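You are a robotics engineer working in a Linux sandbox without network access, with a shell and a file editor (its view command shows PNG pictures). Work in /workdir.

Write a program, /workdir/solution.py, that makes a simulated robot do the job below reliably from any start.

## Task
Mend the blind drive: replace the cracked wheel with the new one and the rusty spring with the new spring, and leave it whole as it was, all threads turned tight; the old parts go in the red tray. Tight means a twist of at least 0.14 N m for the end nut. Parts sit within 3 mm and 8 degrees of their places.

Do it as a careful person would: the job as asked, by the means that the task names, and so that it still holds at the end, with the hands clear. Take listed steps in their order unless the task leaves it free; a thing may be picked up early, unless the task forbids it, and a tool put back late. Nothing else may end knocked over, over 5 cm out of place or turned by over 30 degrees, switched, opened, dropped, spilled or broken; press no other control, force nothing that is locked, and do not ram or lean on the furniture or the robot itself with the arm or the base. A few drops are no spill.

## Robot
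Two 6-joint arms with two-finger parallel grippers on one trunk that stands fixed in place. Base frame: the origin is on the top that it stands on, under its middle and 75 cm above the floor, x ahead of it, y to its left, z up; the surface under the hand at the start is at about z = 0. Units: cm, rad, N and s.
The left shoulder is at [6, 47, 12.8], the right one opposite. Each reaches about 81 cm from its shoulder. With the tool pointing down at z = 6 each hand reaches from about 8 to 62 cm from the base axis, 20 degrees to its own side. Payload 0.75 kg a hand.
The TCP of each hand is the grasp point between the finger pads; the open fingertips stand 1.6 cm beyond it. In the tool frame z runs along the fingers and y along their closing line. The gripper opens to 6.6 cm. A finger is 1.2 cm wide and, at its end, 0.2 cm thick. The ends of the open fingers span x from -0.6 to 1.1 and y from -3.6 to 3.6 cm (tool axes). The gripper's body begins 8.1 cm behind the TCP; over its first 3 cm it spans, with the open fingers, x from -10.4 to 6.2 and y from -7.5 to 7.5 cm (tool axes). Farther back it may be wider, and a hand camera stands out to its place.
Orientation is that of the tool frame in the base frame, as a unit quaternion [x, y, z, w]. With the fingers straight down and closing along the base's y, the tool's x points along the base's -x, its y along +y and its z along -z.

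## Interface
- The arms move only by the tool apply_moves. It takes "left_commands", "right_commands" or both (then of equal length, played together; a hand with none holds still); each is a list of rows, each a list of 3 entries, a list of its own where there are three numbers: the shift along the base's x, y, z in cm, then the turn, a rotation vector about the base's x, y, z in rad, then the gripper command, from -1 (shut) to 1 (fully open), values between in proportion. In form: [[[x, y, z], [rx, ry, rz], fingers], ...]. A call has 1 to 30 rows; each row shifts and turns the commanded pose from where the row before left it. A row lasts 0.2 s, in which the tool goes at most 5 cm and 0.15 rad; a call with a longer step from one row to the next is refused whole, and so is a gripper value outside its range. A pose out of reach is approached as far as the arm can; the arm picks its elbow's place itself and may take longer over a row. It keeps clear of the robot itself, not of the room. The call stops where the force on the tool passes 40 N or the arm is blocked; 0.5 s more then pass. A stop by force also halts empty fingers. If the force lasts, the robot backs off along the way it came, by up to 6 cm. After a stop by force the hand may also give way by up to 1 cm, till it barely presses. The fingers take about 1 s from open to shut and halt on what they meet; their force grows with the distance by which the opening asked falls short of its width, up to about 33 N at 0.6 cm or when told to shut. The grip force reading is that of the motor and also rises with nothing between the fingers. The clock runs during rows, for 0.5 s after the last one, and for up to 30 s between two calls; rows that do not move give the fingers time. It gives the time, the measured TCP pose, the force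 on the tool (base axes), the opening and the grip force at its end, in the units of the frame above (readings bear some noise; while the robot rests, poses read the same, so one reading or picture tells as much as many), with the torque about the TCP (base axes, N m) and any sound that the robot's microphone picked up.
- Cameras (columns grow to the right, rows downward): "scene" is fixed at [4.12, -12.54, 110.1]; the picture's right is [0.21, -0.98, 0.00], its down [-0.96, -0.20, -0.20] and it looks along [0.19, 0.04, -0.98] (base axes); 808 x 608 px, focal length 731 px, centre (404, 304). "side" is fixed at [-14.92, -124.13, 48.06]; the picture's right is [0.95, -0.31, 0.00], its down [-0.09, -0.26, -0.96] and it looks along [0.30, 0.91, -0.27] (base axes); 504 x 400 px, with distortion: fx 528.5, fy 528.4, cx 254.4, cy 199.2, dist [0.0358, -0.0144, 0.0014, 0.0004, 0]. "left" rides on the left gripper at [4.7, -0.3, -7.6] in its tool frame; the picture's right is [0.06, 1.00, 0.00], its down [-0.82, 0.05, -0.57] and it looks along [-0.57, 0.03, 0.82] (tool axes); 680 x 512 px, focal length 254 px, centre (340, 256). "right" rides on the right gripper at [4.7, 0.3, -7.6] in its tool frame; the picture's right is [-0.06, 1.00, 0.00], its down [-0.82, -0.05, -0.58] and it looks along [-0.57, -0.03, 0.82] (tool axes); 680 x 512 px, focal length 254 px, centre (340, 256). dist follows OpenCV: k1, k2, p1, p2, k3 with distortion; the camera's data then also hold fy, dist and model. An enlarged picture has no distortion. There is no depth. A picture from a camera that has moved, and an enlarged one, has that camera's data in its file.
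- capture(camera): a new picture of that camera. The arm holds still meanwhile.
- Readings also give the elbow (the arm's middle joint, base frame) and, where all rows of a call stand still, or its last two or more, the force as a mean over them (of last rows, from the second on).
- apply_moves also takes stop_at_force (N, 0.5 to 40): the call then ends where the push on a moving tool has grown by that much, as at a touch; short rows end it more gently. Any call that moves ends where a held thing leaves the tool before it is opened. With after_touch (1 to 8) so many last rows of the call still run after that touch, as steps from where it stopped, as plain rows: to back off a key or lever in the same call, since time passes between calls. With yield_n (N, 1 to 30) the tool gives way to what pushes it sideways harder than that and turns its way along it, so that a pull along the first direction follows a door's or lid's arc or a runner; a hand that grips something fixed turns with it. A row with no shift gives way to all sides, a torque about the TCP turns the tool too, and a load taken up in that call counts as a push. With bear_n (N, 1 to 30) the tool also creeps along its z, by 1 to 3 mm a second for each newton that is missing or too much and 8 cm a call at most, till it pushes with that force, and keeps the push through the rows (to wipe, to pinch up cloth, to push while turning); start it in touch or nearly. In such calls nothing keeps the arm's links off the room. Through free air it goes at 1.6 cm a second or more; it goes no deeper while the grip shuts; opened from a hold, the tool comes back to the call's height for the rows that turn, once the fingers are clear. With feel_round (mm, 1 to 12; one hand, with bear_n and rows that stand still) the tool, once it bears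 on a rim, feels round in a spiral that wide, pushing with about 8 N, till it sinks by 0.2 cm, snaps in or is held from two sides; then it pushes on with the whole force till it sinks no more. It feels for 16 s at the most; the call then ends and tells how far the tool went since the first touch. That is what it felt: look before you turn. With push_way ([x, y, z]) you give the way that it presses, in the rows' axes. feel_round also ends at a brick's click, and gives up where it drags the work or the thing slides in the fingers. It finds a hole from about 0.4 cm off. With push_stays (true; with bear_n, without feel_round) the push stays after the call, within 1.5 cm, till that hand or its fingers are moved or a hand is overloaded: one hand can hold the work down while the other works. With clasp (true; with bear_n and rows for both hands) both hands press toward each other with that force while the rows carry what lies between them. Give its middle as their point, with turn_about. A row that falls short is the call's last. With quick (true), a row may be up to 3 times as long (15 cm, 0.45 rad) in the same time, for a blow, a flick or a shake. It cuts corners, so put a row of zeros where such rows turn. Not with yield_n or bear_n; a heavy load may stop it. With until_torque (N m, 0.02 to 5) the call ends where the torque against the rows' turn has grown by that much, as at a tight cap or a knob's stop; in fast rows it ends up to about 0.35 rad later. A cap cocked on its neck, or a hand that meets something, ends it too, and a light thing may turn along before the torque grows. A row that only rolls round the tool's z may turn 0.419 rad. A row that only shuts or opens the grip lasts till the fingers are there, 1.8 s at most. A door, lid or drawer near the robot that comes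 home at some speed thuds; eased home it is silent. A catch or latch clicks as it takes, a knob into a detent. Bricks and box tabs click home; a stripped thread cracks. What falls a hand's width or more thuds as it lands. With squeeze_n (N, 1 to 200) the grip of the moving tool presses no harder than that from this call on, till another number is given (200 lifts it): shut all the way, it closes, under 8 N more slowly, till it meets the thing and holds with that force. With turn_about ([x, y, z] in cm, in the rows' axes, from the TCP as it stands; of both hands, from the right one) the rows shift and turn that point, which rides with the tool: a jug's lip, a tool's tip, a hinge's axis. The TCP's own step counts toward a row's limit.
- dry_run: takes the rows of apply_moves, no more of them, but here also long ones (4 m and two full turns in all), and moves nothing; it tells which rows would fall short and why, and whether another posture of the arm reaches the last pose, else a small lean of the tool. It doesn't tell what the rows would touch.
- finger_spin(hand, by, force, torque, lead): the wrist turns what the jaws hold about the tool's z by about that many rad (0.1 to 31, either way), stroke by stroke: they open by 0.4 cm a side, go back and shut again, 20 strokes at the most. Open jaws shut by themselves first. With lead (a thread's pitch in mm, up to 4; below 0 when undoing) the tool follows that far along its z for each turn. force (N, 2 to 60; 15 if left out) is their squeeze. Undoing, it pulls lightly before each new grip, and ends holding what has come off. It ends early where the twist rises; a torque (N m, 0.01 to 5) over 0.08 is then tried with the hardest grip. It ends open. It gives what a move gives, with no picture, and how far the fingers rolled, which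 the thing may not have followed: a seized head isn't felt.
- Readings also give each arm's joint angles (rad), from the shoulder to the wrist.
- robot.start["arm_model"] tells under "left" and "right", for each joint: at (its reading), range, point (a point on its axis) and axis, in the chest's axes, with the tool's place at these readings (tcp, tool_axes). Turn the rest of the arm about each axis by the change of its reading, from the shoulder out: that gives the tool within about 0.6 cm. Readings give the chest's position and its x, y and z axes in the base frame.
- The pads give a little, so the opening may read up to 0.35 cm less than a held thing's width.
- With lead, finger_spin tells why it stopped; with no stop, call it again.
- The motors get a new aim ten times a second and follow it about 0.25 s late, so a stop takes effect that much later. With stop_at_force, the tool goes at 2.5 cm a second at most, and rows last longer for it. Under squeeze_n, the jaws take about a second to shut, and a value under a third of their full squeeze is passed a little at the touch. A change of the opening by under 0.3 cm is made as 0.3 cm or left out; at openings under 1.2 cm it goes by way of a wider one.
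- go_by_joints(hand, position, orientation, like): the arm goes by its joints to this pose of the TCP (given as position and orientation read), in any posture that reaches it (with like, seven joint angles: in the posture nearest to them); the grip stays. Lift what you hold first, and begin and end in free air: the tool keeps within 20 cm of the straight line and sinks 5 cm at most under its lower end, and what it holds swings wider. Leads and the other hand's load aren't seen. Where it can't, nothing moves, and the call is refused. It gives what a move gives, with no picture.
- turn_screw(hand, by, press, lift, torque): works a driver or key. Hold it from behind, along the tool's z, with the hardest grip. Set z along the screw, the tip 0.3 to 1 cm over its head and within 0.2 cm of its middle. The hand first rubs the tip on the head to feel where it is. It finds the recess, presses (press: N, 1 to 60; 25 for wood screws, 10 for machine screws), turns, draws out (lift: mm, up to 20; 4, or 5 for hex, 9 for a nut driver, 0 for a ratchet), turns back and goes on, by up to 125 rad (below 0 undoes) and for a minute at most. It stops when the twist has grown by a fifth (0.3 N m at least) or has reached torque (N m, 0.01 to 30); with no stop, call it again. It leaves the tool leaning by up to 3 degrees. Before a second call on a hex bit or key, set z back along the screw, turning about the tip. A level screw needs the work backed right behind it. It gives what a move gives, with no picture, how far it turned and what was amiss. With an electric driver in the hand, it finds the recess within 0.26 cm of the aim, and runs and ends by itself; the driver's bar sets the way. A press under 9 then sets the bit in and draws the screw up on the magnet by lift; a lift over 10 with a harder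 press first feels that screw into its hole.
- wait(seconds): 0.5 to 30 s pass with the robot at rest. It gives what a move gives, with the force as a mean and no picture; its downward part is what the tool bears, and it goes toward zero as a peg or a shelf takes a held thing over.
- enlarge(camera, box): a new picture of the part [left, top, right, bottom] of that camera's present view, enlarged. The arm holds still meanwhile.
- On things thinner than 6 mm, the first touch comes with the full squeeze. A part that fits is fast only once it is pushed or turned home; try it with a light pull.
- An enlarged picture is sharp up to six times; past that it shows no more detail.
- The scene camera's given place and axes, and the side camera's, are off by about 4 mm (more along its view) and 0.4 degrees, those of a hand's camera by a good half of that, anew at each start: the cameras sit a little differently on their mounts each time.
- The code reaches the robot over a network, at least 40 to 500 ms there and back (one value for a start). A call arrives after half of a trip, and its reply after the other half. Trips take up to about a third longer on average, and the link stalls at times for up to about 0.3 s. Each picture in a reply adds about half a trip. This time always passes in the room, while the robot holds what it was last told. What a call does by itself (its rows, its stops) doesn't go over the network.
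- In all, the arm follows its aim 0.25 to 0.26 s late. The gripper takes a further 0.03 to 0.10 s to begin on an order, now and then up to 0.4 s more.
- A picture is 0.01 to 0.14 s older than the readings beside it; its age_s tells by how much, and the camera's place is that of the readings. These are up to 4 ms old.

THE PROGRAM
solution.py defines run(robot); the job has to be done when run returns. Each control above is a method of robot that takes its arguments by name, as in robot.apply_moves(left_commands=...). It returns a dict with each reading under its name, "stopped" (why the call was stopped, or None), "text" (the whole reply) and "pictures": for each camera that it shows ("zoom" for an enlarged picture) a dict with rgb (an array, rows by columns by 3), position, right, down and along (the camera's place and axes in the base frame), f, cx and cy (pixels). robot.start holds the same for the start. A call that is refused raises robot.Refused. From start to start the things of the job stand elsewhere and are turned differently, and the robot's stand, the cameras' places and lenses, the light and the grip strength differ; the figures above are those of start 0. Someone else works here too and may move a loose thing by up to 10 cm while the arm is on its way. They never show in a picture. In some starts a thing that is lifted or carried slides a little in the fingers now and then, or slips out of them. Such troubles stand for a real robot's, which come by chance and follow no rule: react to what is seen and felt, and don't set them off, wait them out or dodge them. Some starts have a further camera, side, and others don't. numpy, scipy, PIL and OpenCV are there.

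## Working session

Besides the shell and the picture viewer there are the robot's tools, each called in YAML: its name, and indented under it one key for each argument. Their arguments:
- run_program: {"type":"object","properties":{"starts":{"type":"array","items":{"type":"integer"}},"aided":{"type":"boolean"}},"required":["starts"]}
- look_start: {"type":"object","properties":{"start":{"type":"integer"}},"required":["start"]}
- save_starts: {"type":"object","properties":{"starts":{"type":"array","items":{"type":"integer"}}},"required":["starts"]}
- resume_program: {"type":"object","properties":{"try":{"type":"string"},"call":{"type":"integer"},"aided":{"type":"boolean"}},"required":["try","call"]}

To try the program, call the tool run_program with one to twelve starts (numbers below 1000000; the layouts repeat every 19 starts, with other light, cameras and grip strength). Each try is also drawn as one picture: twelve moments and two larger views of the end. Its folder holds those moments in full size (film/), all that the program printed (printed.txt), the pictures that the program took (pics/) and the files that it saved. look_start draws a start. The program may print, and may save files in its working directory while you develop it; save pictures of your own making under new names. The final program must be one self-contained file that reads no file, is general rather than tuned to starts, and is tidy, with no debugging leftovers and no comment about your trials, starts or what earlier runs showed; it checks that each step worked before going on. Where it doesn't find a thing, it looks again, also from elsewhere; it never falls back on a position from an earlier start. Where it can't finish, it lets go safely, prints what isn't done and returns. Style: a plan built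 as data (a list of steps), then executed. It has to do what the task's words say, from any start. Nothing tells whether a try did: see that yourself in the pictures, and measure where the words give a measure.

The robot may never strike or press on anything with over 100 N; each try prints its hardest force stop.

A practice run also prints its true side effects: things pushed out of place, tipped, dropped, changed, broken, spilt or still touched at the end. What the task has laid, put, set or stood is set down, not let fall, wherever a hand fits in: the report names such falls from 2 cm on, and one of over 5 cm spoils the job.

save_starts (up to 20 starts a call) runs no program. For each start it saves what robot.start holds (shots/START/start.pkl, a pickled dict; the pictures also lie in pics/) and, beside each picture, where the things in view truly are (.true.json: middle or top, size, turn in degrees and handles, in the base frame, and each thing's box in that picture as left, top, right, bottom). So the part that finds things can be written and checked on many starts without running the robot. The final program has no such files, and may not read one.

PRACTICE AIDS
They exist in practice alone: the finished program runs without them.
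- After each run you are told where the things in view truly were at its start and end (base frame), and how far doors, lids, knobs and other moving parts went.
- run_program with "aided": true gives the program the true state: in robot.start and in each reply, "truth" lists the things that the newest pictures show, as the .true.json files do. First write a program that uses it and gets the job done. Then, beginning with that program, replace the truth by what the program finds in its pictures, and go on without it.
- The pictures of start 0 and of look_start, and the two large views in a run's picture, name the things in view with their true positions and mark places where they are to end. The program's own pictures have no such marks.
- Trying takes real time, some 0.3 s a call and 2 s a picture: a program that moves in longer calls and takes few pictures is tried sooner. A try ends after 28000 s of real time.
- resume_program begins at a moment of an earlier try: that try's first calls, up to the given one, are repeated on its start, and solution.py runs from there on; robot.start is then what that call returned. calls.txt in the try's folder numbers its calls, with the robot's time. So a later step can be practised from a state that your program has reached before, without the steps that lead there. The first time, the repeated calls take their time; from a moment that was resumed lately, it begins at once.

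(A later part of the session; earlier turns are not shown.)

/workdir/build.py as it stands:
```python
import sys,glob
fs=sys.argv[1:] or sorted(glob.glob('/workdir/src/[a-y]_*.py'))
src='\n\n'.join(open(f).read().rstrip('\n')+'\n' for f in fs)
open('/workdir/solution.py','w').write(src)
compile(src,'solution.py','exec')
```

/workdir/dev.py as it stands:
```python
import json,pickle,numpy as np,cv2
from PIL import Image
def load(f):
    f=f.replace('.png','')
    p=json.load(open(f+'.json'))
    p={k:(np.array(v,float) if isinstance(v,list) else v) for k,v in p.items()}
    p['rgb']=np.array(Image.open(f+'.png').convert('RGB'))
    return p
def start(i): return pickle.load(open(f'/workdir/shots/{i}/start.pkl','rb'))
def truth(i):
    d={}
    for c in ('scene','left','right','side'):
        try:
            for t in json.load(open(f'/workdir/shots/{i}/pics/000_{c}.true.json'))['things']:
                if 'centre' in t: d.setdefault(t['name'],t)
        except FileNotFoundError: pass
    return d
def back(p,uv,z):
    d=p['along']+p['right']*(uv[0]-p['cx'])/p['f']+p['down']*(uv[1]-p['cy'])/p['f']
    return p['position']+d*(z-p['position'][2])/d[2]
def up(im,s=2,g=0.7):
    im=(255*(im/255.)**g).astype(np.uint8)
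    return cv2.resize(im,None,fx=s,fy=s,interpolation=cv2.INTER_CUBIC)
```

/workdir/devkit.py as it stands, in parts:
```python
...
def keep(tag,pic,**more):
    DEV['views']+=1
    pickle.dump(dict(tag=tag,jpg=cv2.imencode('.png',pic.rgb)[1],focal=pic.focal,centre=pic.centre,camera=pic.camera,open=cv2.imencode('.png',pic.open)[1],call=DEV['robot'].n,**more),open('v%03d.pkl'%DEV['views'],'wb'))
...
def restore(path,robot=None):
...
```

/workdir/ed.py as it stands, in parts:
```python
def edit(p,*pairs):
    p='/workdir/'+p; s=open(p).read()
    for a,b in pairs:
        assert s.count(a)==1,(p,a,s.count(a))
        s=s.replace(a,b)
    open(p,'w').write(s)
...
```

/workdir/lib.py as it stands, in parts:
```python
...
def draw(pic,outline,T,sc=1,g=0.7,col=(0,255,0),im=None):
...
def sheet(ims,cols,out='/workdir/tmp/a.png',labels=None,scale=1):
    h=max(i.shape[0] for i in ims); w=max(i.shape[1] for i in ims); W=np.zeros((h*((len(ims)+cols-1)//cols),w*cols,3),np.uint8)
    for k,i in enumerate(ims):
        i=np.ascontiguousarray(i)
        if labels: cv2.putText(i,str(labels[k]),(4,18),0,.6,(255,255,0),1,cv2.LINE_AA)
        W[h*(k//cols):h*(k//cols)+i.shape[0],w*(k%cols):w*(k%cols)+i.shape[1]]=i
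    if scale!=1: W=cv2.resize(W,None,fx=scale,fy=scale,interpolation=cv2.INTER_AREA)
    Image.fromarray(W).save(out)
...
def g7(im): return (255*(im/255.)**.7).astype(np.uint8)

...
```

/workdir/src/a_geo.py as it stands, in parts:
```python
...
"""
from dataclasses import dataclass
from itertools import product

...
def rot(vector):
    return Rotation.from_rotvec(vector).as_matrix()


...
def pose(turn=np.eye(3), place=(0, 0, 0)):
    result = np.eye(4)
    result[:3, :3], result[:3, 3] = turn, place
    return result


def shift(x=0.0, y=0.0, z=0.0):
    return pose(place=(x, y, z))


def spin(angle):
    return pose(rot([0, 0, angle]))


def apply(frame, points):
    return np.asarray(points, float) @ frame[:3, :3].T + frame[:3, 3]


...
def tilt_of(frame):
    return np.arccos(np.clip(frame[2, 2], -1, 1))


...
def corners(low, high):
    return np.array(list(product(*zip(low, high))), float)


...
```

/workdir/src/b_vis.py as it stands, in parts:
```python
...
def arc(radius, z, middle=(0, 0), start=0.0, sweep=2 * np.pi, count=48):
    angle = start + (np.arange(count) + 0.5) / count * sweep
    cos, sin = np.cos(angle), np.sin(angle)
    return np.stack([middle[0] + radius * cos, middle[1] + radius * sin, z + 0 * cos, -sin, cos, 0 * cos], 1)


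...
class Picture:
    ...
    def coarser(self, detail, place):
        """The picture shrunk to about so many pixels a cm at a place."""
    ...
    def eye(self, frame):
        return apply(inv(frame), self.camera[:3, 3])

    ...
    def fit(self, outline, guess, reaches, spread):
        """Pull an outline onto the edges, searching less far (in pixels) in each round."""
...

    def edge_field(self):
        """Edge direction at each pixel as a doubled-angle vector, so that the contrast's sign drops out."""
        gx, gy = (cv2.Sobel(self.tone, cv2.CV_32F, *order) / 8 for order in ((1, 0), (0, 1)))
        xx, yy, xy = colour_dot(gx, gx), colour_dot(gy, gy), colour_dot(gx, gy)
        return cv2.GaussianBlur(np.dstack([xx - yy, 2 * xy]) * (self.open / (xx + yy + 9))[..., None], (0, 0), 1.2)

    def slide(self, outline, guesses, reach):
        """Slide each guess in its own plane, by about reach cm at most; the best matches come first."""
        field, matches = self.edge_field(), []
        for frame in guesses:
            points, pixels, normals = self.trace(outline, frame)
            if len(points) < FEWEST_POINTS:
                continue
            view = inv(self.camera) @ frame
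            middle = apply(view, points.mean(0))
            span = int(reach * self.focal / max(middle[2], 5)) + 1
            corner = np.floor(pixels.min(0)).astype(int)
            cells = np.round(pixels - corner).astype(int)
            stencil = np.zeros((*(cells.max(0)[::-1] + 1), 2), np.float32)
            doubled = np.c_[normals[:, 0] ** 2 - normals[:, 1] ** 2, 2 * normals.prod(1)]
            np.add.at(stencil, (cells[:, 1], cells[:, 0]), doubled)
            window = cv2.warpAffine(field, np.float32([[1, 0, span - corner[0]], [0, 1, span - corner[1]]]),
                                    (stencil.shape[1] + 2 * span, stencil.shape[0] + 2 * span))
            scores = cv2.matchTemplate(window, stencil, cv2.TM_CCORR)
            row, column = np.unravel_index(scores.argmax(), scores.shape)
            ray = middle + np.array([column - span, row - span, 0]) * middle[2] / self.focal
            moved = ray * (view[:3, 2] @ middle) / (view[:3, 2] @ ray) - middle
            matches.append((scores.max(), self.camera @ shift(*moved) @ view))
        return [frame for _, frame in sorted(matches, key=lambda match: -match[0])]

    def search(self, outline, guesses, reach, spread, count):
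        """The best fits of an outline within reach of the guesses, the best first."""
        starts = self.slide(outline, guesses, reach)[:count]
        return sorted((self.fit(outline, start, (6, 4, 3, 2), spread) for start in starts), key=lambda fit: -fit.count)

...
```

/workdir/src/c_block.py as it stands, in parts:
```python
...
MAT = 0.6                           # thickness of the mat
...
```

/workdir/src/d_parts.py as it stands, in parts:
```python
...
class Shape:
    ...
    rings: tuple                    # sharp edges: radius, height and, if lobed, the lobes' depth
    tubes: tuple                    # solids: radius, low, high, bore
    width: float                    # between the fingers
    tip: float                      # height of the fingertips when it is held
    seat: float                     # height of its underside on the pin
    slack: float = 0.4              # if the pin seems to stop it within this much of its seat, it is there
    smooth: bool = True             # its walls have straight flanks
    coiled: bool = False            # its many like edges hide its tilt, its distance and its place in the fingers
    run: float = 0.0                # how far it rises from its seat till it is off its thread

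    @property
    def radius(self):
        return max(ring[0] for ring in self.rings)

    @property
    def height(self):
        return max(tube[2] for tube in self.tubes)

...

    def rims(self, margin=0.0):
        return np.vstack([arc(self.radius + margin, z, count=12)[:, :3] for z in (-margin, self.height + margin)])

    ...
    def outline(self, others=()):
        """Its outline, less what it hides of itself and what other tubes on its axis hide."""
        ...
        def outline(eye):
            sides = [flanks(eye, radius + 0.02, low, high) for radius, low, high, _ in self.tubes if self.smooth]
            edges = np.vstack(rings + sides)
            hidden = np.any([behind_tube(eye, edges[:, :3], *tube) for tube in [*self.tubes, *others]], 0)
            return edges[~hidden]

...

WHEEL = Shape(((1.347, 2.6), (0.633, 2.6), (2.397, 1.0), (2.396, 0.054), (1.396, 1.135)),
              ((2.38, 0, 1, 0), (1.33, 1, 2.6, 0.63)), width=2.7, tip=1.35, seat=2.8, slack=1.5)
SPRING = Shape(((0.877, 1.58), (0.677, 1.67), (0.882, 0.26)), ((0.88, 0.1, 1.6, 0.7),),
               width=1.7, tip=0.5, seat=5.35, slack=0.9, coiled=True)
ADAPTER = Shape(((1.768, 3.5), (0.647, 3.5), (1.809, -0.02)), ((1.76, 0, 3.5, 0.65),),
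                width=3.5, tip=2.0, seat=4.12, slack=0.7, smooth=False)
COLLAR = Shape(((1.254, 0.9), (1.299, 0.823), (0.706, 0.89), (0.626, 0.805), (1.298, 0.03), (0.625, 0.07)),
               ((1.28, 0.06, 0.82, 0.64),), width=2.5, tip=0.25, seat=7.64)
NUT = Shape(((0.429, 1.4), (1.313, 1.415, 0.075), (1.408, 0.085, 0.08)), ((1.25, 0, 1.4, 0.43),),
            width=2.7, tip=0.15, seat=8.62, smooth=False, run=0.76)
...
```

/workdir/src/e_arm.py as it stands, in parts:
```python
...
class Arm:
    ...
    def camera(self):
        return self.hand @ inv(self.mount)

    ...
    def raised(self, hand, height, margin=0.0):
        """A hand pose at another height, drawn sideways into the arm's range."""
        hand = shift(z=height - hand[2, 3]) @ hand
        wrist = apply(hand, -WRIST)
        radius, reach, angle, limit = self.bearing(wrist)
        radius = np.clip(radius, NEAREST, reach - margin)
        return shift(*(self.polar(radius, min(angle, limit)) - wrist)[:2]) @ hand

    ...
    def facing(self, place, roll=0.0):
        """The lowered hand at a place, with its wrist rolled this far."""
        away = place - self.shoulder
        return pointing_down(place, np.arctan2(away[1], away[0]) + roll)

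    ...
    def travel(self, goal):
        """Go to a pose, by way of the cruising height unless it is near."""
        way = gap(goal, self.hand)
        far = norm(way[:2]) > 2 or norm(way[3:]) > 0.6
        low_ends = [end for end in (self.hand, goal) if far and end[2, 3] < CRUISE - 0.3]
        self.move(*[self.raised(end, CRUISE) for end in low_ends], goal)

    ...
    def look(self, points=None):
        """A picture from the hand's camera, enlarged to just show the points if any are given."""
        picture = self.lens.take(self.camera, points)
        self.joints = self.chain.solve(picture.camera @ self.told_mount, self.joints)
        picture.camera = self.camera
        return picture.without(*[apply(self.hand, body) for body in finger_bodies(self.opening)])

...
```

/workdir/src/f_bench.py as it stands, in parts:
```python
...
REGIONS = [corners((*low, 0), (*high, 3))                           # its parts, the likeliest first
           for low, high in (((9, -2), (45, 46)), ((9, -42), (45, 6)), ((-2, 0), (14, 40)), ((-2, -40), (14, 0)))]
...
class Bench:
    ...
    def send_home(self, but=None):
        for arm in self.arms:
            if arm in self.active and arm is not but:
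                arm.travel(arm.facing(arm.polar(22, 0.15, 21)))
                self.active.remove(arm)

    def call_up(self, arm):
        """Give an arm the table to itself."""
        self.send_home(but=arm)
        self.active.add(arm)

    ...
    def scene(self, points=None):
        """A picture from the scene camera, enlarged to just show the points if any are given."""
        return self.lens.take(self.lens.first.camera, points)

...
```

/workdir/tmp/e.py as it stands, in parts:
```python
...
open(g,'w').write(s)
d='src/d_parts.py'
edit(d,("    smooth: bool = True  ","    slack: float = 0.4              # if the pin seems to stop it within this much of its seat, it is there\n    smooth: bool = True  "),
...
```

resume_program:
  try: "025_start7617"
  call: 242
  aided: true

```text
start 7617: the program ran to its end; ended at 560 s after 102 calls; force stops 0; side effects: none; picture: runs/027_start7617/film.png
truly, at the start (base frame, cm): blind bracket block middle [26.6, 8.3, 5.8], turned -94.0 degrees; chain guard middle [26.6, 8.3, 3.9], turned -94.0 degrees; new wheel middle [21.7, 24.6, 1.9], turned 158.0 degrees; new spring middle [32.1, 26.1, 1.5], turned 166.0 degrees; tube adapter middle [26.6, 8.3, 6.5], turned -94.0 degrees; brass collar middle [26.6, 8.3, 8.7], turned -94.0 degrees; end nut middle [26.6, 8.3, 10.0], turned -94.0 degrees; cracked wheel middle [26.6, 8.3, 4.7], turned -94.0 degrees; red tray top [27.3, -23.8, 1.0], turned -89.0 degrees; green work board middle [34.1, 4.3, 0.3], turned -89.0 degrees; red tray middle [27.3, -23.8, 1.7], turned -89.0 degrees; blind drive leaflet middle [61.6, -0.9, 13.3], turned -89.0 degrees; square bowl middle [55.6, -40.5, 2.2], turned -79.0 degrees
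truly, at the end (base frame, cm): blind bracket block middle [26.6, 8.3, 5.8], turned -94.0 degrees; chain guard middle [26.6, 8.3, 3.9], turned -94.0 degrees; new wheel middle [7.7, 12.5, 2.4], turned -106.0 degrees; new spring middle [34.1, 11.3, 1.5], turned 164.0 degrees; tube adapter middle [23.9, 12.8, 4.7], turned -150.0 degrees; brass collar middle [27.9, 7.1, 4.7], turned -136.0 degrees; end nut middle [16.7, 5.7, 0.7], turned 122.0 degrees; cracked wheel middle [27.3, -25.8, 2.3], turned -59.0 degrees; rusty spring middle [27.5, -19.8, 1.9], turned 45.0 degrees; red tray top [27.4, -23.7, 1.0], turned -89.0 degrees; square bowl middle [48.9, 60.7, 17.1], turned -76.0 degrees; red tray middle [27.4, -23.7, 1.7], turned -89.0 degrees; square bowl middle [55.6, -40.5, 2.2], turned -79.0 degrees; square bowl middle [48.0, 73.7, 17.2], turned -94.0 degrees; wire rack middle [53.8, 68.1, 8.6], turned -88.0 degrees; red towel middle [6.6, 74.0, 2.1], its own corners [[9.6, 79.1, 0.1], [11.0, 67.7, 0.1], [6.4, 70.2, 3.7], [3.9, 84.6, 0.1]], 27% lying open
tube adapter r 0.9 -> [-4.  -3.5  4.1] tilt 97 call 260
new wheel r 7.8 -> [10.8 -1.2  1.3] tilt 0 call 273
end nut r 5.4 -> [ 3.5 -9.5  0.1] tilt 180 call 286
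new spring r 3.2 -> [-3.5  6.8  0.9] tilt 0 call 299
new wheel r 2.0 -> [-1.1 16.9  1.3] tilt 0 call 312
brass collar r 2.5 -> [1.3 1.  4.1] tilt 90 call 325
new spring trouble the left arm was stopped: it fell short
new wheel r 1.5 -> [ -2.  -19.5   1.8] tilt 90 call 344
```

```bash
cd /workdir && ls runs/027_start7617/ | tr '\n' ' '; tail -3 runs/027_start7617/calls.txt; grep -B6 -A3 "fell short\|recover" runs/027_start7617/trace.txt | cut -c1-170 | tail -20; cat > tmp/probe.py <<'EOF'
def run(robot):
    F=restore('/workdir/runs/027_start7617/s344.pkl',robot)
    arm=F.arms[0]; F.call_up(arm); arm.asked=6.6
    F.send_home()
    for r in REGIONS: keep('region',F.scene(r))
    P={'tube adapter':(23.9,12.8,4.7),'new wheel':(7.7,12.5,2.4),'end nut':(16.7,5.7,0.7),'brass collar':(27.9,7.1,4.7)}
    for n,p in P.items(): keep('scene '+n,F.scene(p+corners((-3,-3,-3),(3,3,3))))
    F.call_up(arm)
    for n,views in (('tube adapter',[(0,0,0),(-7,4,0),(7,-4,3.0),(4,7,-1.5),(-4,-7,1.5)]),('end nut',[(0,4,0)]),('new wheel',[(8,2,0),(12,6,-1)])):
        p=np.array(P[n])
        for dx,dy,roll in views:
            arm.travel(arm.raised(arm.facing(p+[dx,dy,0],np.clip(roll,-2.9,2.9)),14.5))
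            keep('hand '+n,arm.look(p+corners((-3,-3,-3),(3,3,3))))
    F.send_home()
EOF
python3 build.py src/[a-y]_*.py devkit.py tmp/probe.py
```

```text
calls.txt film film.png log.pkl pics printed.txt s260.pkl s273.pkl s286.pkl s299.pkl s312.pkl s325.pkl s344.pkl solution.py trace.txt v001.pkl v002.pkl v003.pkl v004.pkl v005.pkl v006.pkl v007.pkl v008.pkl v009.pkl v010.pkl v011.pkl v012.pkl v013.pkl v014.pkl v015.pkl v016.pkl v017.pkl 342 555.7 s go_by_joints
343 559.9 s apply_moves
344 559.9 s capture
[324] l move [27.77 43.69 21.  ]  miss [-1.1 -0.1  5.3 -0.1 -1.2 -0.3] F [-0.  0. -2.] open 6.6
[325]       truth block [26.6, 8.3, 5.8] y-94 t0 | guard [26.6, 8.3, 3.9] y-94 t0 | nwheel [43.8, 7.8, 1.9] y-173 t0 | nspring [34.0, 11.3, 1.5] y164 t0 | adapter [23.9, 
[326] l move [34.  11.3  7. ]  miss [-1.2  0.9 -4.1  0.8  0.6  0. ] F [ 0.  0. 11.] open 6.58
[327]       truth block [26.6, 8.3, 5.8] y-94 t0 | guard [26.6, 8.3, 3.9] y-94 t0 | nwheel [43.8, 7.8, 1.9] y-173 t0 | nspring [34.0, 11.3, 1.5] y164 t0 | adapter [23.9, 
[327]    see new spring inspect 0.66 113 at [34.24 11.3   0.44] tilt [-0.   0.1] off [ 2.4 -0.  -1.6 -0.1 -0.   0. ]
[328] l move [34.24 11.3   4.38]  miss [-11.9 -11.9  21.8  -2.1   0.1  -1.4] F [-10.   6.  34.] open 3.15
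[328] ===== recover
[329] l fingers (np.float64(4.35),) 4.35
[331] l move [33.55 10.44 16.5 ] touch miss [ 1.4 -0.2 -5.8  0.   0.1  0.2] F [ 0.  1. -3.] open 4.33
[332] l move [43.8  7.8  7. ]  miss [ 1.5  0.4 -6.5  0.3  0.3 -0. ] F [1. 0. 2.] open 6.6
```

resume_program:
  try: "027_start7617"
  call: 344
  aided: true

```text
start 7617: the program ran to its end; ended at 614 s after 29 calls; force stops 0; side effects: none; picture: runs/028_start7617/film.png
truly, at the start (base frame, cm): blind bracket block middle [26.6, 8.3, 5.8], turned -94.0 degrees; chain guard middle [26.6, 8.3, 3.9], turned -94.0 degrees; new wheel middle [21.7, 24.6, 1.9], turned 158.0 degrees; new spring middle [32.1, 26.1, 1.5], turned 166.0 degrees; tube adapter middle [26.6, 8.3, 6.5], turned -94.0 degrees; brass collar middle [26.6, 8.3, 8.7], turned -94.0 degrees; end nut middle [26.6, 8.3, 10.0], turned -94.0 degrees; cracked wheel middle [26.6, 8.3, 4.7], turned -94.0 degrees; red tray top [27.3, -23.8, 1.0], turned -89.0 degrees; green work board middle [34.1, 4.3, 0.3], turned -89.0 degrees; red tray middle [27.3, -23.8, 1.7], turned -89.0 degrees; blind drive leaflet middle [61.6, -0.9, 13.3], turned -89.0 degrees; square bowl middle [55.6, -40.5, 2.2], turned -79.0 degrees
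truly, at the end (base frame, cm): blind bracket block middle [26.6, 8.3, 5.8], turned -94.0 degrees; chain guard middle [26.6, 8.3, 3.9], turned -94.0 degrees; new wheel middle [7.7, 12.5, 2.4], turned -106.0 degrees; new spring middle [34.1, 11.3, 1.5], turned 164.0 degrees; tube adapter middle [23.9, 12.8, 4.7], turned -150.0 degrees; brass collar middle [27.9, 7.1, 4.7], turned -136.0 degrees; end nut middle [16.7, 5.7, 0.7], turned 122.0 degrees; cracked wheel middle [27.3, -25.8, 2.3], turned -59.0 degrees; rusty spring middle [27.5, -19.8, 1.9], turned 45.0 degrees; red tray top [27.4, -23.7, 1.0], turned -89.0 degrees; square bowl middle [48.9, 60.7, 17.1], turned -76.0 degrees; red tray middle [27.4, -23.7, 1.7], turned -89.0 degrees; square bowl middle [55.6, -40.5, 2.2], turned -79.0 degrees; square bowl middle [48.0, 73.7, 17.2], turned -94.0 degrees; wire rack middle [53.8, 68.1, 8.6], turned -88.0 degrees; red towel middle [6.6, 74.0, 2.1], its own corners [[9.6, 79.1, 0.1], [11.0, 67.7, 0.1], [6.4, 70.2, 3.7], [3.9, 84.6, 0.1]], 27% lying open
```

```bash
cd /workdir && python3 - <<'EOF'
from lib import *
V=views('028_start7617')
sheet([g7(v['rgb']) for v in V],4,labels=[v['file']+' '+v['tag'] for v in V],scale=.58)
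V=[v for v in views('027_start7617') if v['call']==327]
v=V[0]; sheet([g7(v['rgb'])]+[np.array(Image.open(f).convert('RGB')) for f in sorted(glob.glob('/workdir/runs/027_start7617/film/*'))[9:11]],3,out='/workdir/tmp/b.png',scale=.8)
f=open('/workdir/runs/027_start7617/log.pkl','rb')
while True:
    try: n,name,k,r=pickle.load(f)
    except EOFError: break
    if n in(326,328): print(n,r['left_position'],Rotation.from_quat(r['left_orientation']).as_matrix().round(2),r['left_wrist_force'],r['left_wrist_torque'],r['left_joint angles'],r['left_elbow'])
EOF
```

```text
326 [33.87, 11.73, 6.87] [[-0.67  0.74 -0.02]
 [ 0.74  0.68  0.03]
 [ 0.04  0.   -1.  ]] [0.0, 0.5, 11.1] [-0.11, 0.38, -0.08] [0.901, 0.424, 0.0, 1.517, 0.003, 1.239, 0.07] [17.0, 33.1, 37.7]
328 [33.04, 10.44, 6.82] [[-0.66  0.75 -0.01]
 [ 0.75  0.66 -0.02]
 [-0.01 -0.03 -1.  ]] [-10.5, 5.9, 34.2] [-0.03, 0.94, -0.15] [0.923, 0.412, 0.0, 1.539, 0.028, 1.183, 0.054] [16.5, 33.1, 37.89]
```

View /workdir/tmp/a.png

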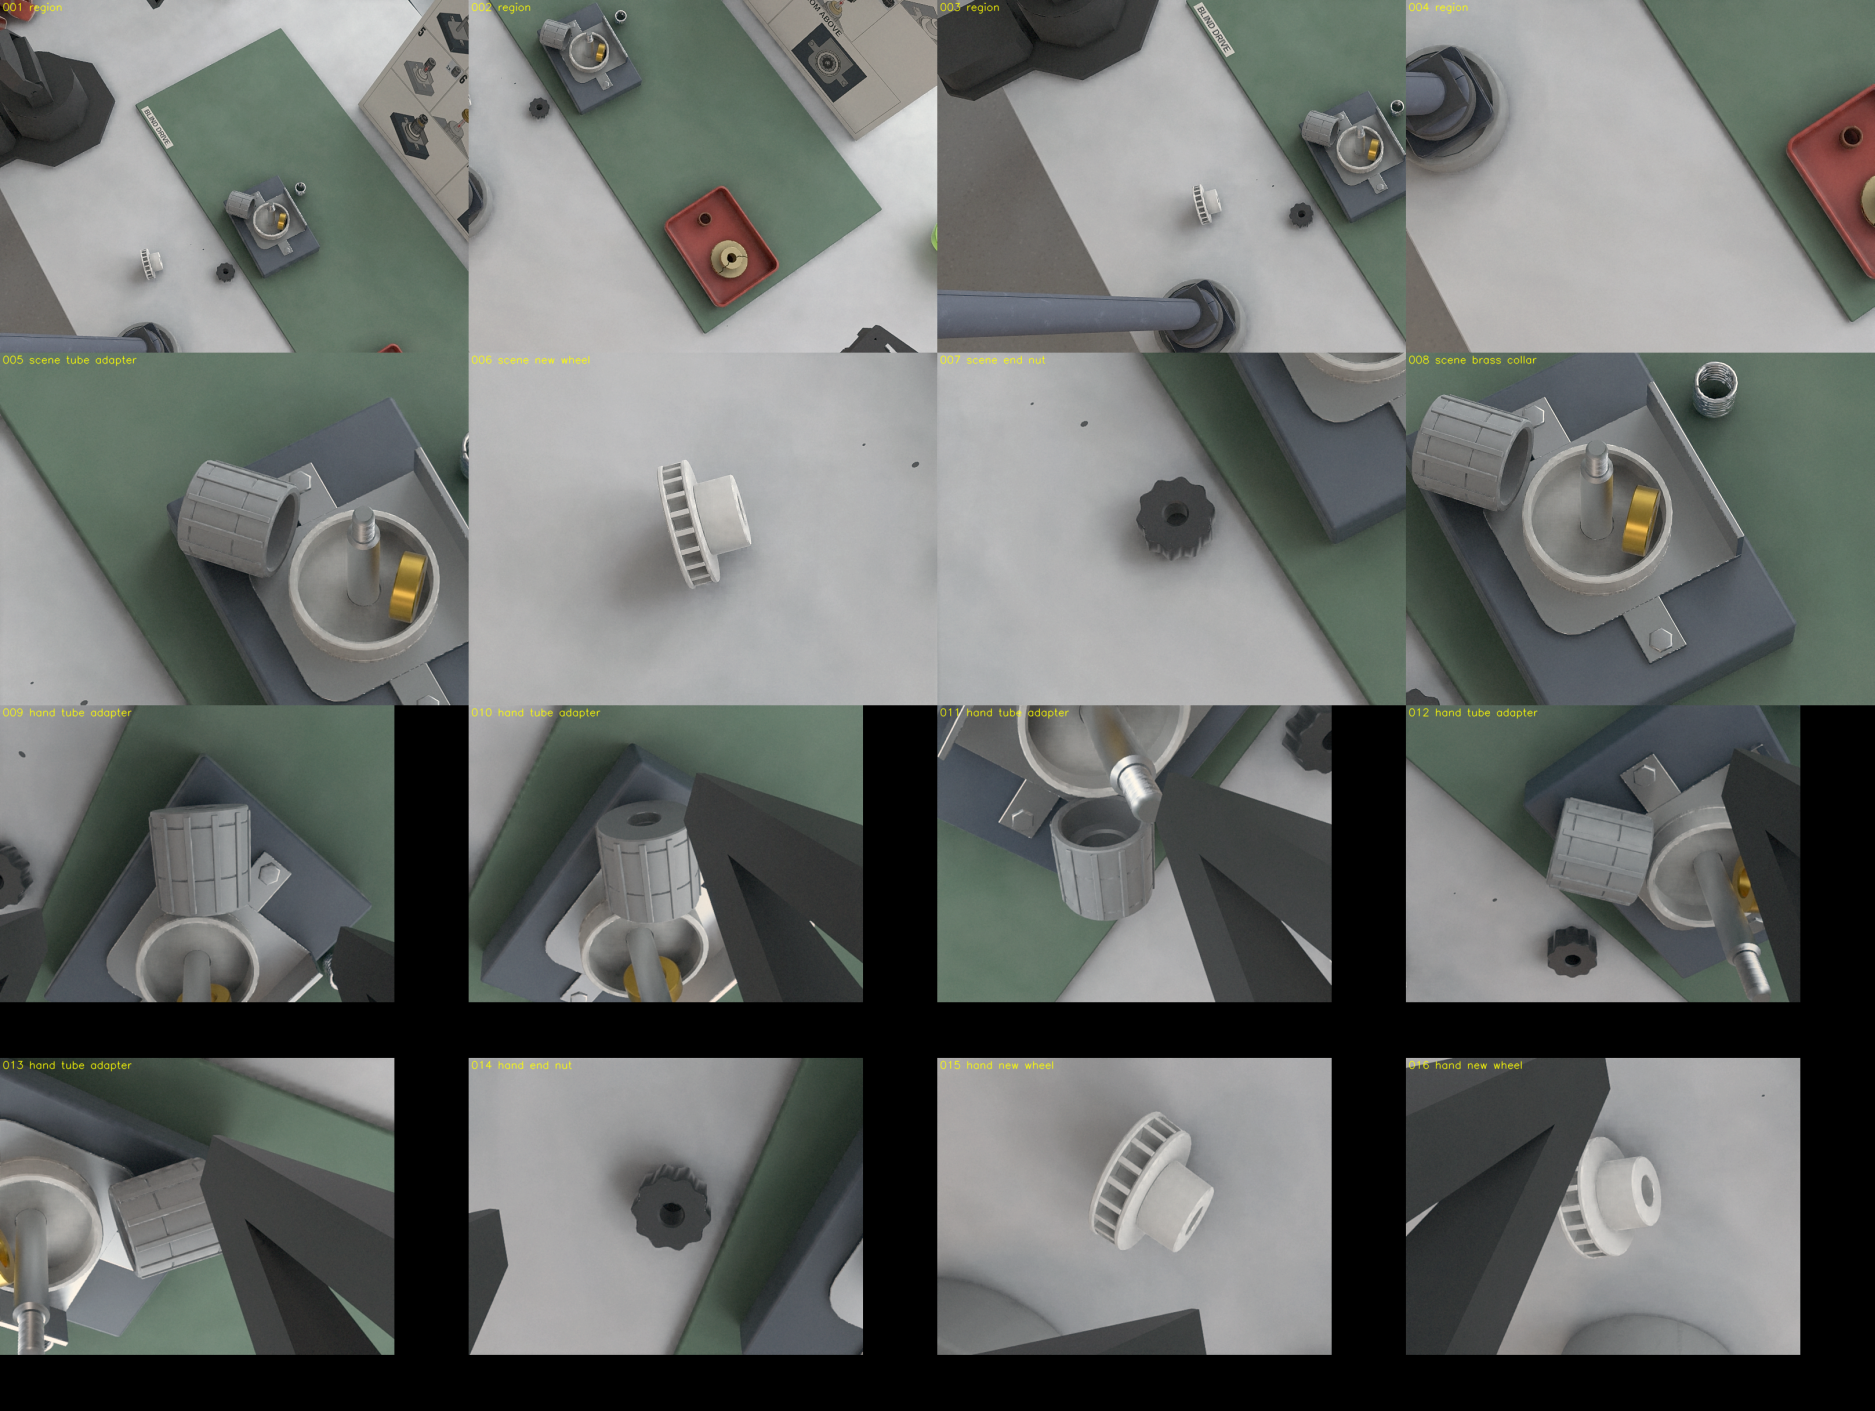

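View /workdir/tmp/b.png

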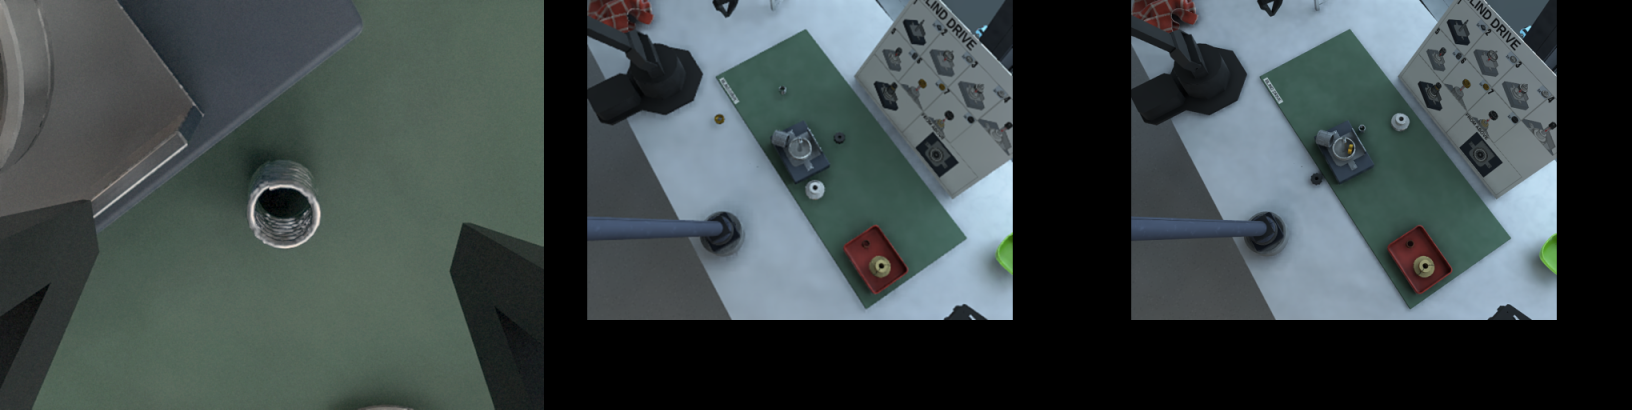

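```bash
cd /workdir && cat ed.py && python3 - <<'EOF'
from ed import *
edit('src/a_geo.py',
("from dataclasses import dataclass\nfrom itertools","from dataclasses import dataclass, replace\nfrom functools import cached_property\nfrom itertools"))
edit('src/b_vis.py',
("    def edge_field(self):","    @cached_property\n    def edge_field(self):"),
('''"""Slide each guess in its own plane, by about reach cm at most; the best matches come first."""
        field, matches = self.edge_field(), []''','''"""Slide each guess on the level, by about reach cm at most; the best matches come first."""
        matches, up = [], self.camera[2, :3]'''),
("window = cv2.warpAffine(field, np.float32([[1, 0, span - corner[0]], [0, 1, span - corner[1]]]),",
 "window = cv2.warpAffine(self.edge_field, np.float32([[1, 0, span - corner[0]], [0, 1, span - corner[1]]]),"),
("ray * (view[:3, 2] @ middle) / (view[:3, 2] @ ray) - middle","ray * (up @ middle) / (up @ ray) - middle"))
edit('src/d_parts.py',
("    run: float = 0.0                # how far it rises from its seat till it is off its thread\n",
 "    run: float = 0.0                # how far it rises from its seat till it is off its thread\n"
 "    falls: tuple = (np.pi / 2,)     # tilts at which it can lie when it has fallen over\n"),
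("""    def rims(self, margin=0.0):""",
'''    def resting(self, turn):
        """Its pose when it is turned so and touches the ground, with its middle over the origin."""
        body = pose(rot(turn)) @ shift(z=-self.height / 2)
        hull = np.vstack([arc(radius, z)[:, :3] for radius, low, high, _ in self.tubes for z in (low, high)])
        return shift(z=-apply(body, hull)[:, 2].min()) @ body

    def rims(self, margin=0.0):'''),
("(2.396, 0.054), (1.396, 1.135)),","(2.396, 0.054), (1.396, 1.135), (0.633, 0)),"),
("width=2.7, tip=1.35, seat=2.8, slack=1.5)","width=2.7, tip=1.35, seat=2.8, slack=1.5,\n              falls=(np.pi / 2, 2.15, np.pi))"),
("(1.809, -0.02)), ((1.76","(1.809, -0.02), (1.46, -0.02)), ((1.76"),
("slack=0.7, smooth=False)","slack=0.7, smooth=False, falls=(np.pi / 2, np.pi))"))
EOF
cat > tmp/vis_f.py <<'EOF'
import sys,time; sys.path.insert(0,'/workdir')
from lib import *
def rests(shape):
    return [np.eye(4)]+[spin(h)@shape.resting([0,t,0]) for t in shape.falls for h in np.arange(24 if t<3 else 1)*np.pi/12]
V=views('028_start7617')
P={'tube adapter':((23.9,12.8,4.7),ADAPTER),'new wheel':((7.7,12.5,2.4),WHEEL),'end nut':((16.7,5.7,0.7),NUT),'brass collar':((27.9,7.1,4.7),COLLAR)}
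ims=[];lab=[]
for v in V[4:]:
    p,sh=P[v['tag'].split(' ',1)[1]]; o=replace(sh,smooth=True).outline(); t0=time.time()
    pic=v['pic']; G=[shift(p[0]+.5,p[1]-.5,z)@r for z in(MAT,MAT+2.2) for r in rests(sh)]
    c=pic.coarser(14,np.array(p)); sp=(.5,.5,.5,.15,.15,.3 if sh.lobed else .001)
    fits=c.search(o,G,2.5,sp,12)
    f2=pic.coarser(30,np.array(p)); fits=sorted([f2.fit(o,f.pose,(5,4,3,2),sp) for f in fits[:6]],key=lambda f:-f.count*f.support)
    print(v['file'],v['tag'],'%.1fs'%(time.time()-t0))
    for f in fits[:6]: print('    %.2f %d'%(f.support,f.count),apply(f.pose,(0,0,sh.height/2)).round(1),'tilt %.0f head %.0f'%(np.degrees(tilt_of(f.pose)),np.degrees(np.arctan2(f.pose[1,2],f.pose[0,2]))))
    ims.append(draw(pic,o,fits[0].pose)); lab.append('%s %.2f'%(v['file'],fits[0].support))
sheet(ims,4,labels=lab,scale=.58)
EOF
python3 tmp/vis_f.py
```

```text
def edit(p,*pairs):
    p='/workdir/'+p; s=open(p).read()
    for a,b in pairs:
        assert s.count(a)==1,(p,a,s.count(a))
        s=s.replace(a,b)
    open(p,'w').write(s)
def between(p,a,b,new):
    p='/workdir/'+p; s=open(p).read(); i=s.index(a); j=s.index(b,i) if b else len(s); open(p,'w').write(s[:i]+new+s[j:])
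005 scene tube adapter 0.3s
    0.68 159 [24.1 14.4  2.7] tilt 110 head -140
    0.66 132 [24.4 13.9  2.9] tilt 97 head 127
    0.48 97 [24.9 13.8  2.5] tilt 85 head 141
    0.45 90 [24.5 13.   4.8] tilt 85 head 141
    0.34 81 [23.  11.1  4.6] tilt 93 head -35
    0.34 79 [23.4 12.   2.2] tilt 93 head -35
006 scene new wheel 0.4s
    0.64 173 [ 7.9 13.   2.7] tilt 88 head -16
    0.63 172 [ 7.9 13.   2.6] tilt 88 head -16
    0.59 160 [ 7.9 12.4  4.3] tilt 88 head -16
    0.56 151 [ 7.9 12.2  4.5] tilt 88 head -16
    0.56 129 [ 6.4 13.4  2.8] tilt 86 head 165
    0.49 113 [ 6.3 12.4  5.1] tilt 86 head 167
007 scene end nut 0.2s
    0.62 196 [16.7  5.4  3.9] tilt 14 head -104
    0.66 182 [19.9  4.4  1.7] tilt 97 head -179
    0.66 181 [19.6  3.8  3.9] tilt 97 head -179
    0.56 179 [16.9  5.9  2.3] tilt 15 head -103
    0.39 108 [17.4  5.6  1.8] tilt 97 head -46
    0.28 77 [19.2  6.7  4.1] tilt 91 head 162
008 scene brass collar 0.3s
    0.48 165 [28.   7.5  4.6] tilt 86 head 136
    0.42 140 [28.1  7.7  4.2] tilt 93 head -43
    0.42 139 [29.4  8.2  1.8] tilt 93 head -43
    0.39 129 [28.7  8.6  2.1] tilt 93 head -45
    0.37 133 [28.5  8.3  2.5] tilt 86 head 136
    0.29 104 [30.1  8.1  1.9] tilt 91 head 148
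009 hand tube adapter 0.2s
    0.77 154 [24.1 12.5  2.6] tilt 99 head 125
    0.72 145 [24.1 13.   5. ] tilt 99 head 125
    0.68 135 [21.5 13.3  4.6] tilt 84 head 178
    0.66 130 [21.2 12.7  1.9] tilt 96 head -2
    0.65 130 [23.5  8.9  2.6] tilt 93 head 174
    0.64 126 [21.5 13.   4. ] tilt 96 head -2
010 hand tube adapter 0.2s
    0.80 120 [27.1 11.6  2.6] tilt 83 head 36
    0.65 113 [24.1 12.5  4.4] tilt 96 head 122
    0.64 112 [23.8 13.   4.4] tilt 92 head -145
    0.58 110 [24.6 12.   2.1] tilt 92 head -145
    0.54 96 [25.1 11.8  2.4] tilt 93 head 124
    0.45 73 [24.  12.6  4.6] tilt 90 head -57
011 hand tube adapter 0.2s
    0.68 133 [24.4 13.1  4.7] tilt 97 head 125
    0.60 120 [23.1 15.2  2.4] tilt 90 head 35
    0.57 114 [23.9 14.   4.4] tilt 90 head 35
    0.55 108 [23.1 15.1  2.6] tilt 90 head -145
    0.50 99 [24.  13.8  4.7] tilt 90 head -145
    0.40 80 [24.7 12.9  5. ] tilt 91 head 132
012 hand tube adapter 0.2s
    0.88 175 [24.1 13.3  4.8] tilt 98 head 125
    0.88 175 [24.1 13.3  4.8] tilt 98 head 125
    0.87 172 [24.1 13.3  4.8] tilt 82 head -55
    0.83 164 [24.1 13.3  4.8] tilt 82 head -55
    0.81 161 [23.5 12.5  3. ] tilt 82 head -55
    0.73 146 [22.7 12.   2.6] tilt 98 head 125
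013 hand tube adapter 0.2s
    0.80 139 [24.9 12.8  3.8] tilt 87 head -52
    0.79 140 [25.2 13.   3.2] tilt 87 head -52
    0.85 100 [25.2 13.1  3.2] tilt 91 head 129
    0.58 107 [25.1 12.9  2.1] tilt 92 head 127
    0.45 69 [24.2 12.3  4.4] tilt 172 head 25
    0.34 64 [24.5 11.8  4.9] tilt 90 head -70
014 hand end nut 0.3s
    0.69 191 [19.7  4.8  1.5] tilt 101 head 178
    0.68 187 [19.2  5.7  4.2] tilt 101 head 178
    0.62 171 [16.7  6.6  2.2] tilt 7 head -16
    0.60 166 [16.8  6.1  1.3] tilt 6 head 69
    0.36 100 [17.   7.6  4.1] tilt 93 head 28
    0.31 85 [17.9  7.   3.7] tilt 84 head 12
015 hand new wheel 0.4s
    0.55 145 [ 7.9 13.   2.1] tilt 89 head -17
    0.41 88 [ 8.9 14.1  5.1] tilt 84 head 161
    0.34 89 [ 8.6 13.6  4.5] tilt 95 head -18
    0.33 88 [ 8.  12.9  2.3] tilt 92 head -12
    0.35 69 [ 8.7 14.2  3.9] tilt 90 head 154
    0.28 57 [ 8.3 13.8  2.8] tilt 95 head -29
016 hand new wheel 0.4s
    0.59 139 [ 7.8 13.2  2.2] tilt 88 head -17
    0.58 136 [ 7.9 13.2  2.3] tilt 88 head -17
    0.58 135 [ 8.4 13.6  3.1] tilt 92 head -19
    0.57 134 [ 7.9 13.3  2.3] tilt 89 head -17
    0.43 90 [ 8.2 13.5  2.9] tilt 114 head -33
    0.38 73 [ 8.1 14.3  2.2] tilt 126 head 21
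```

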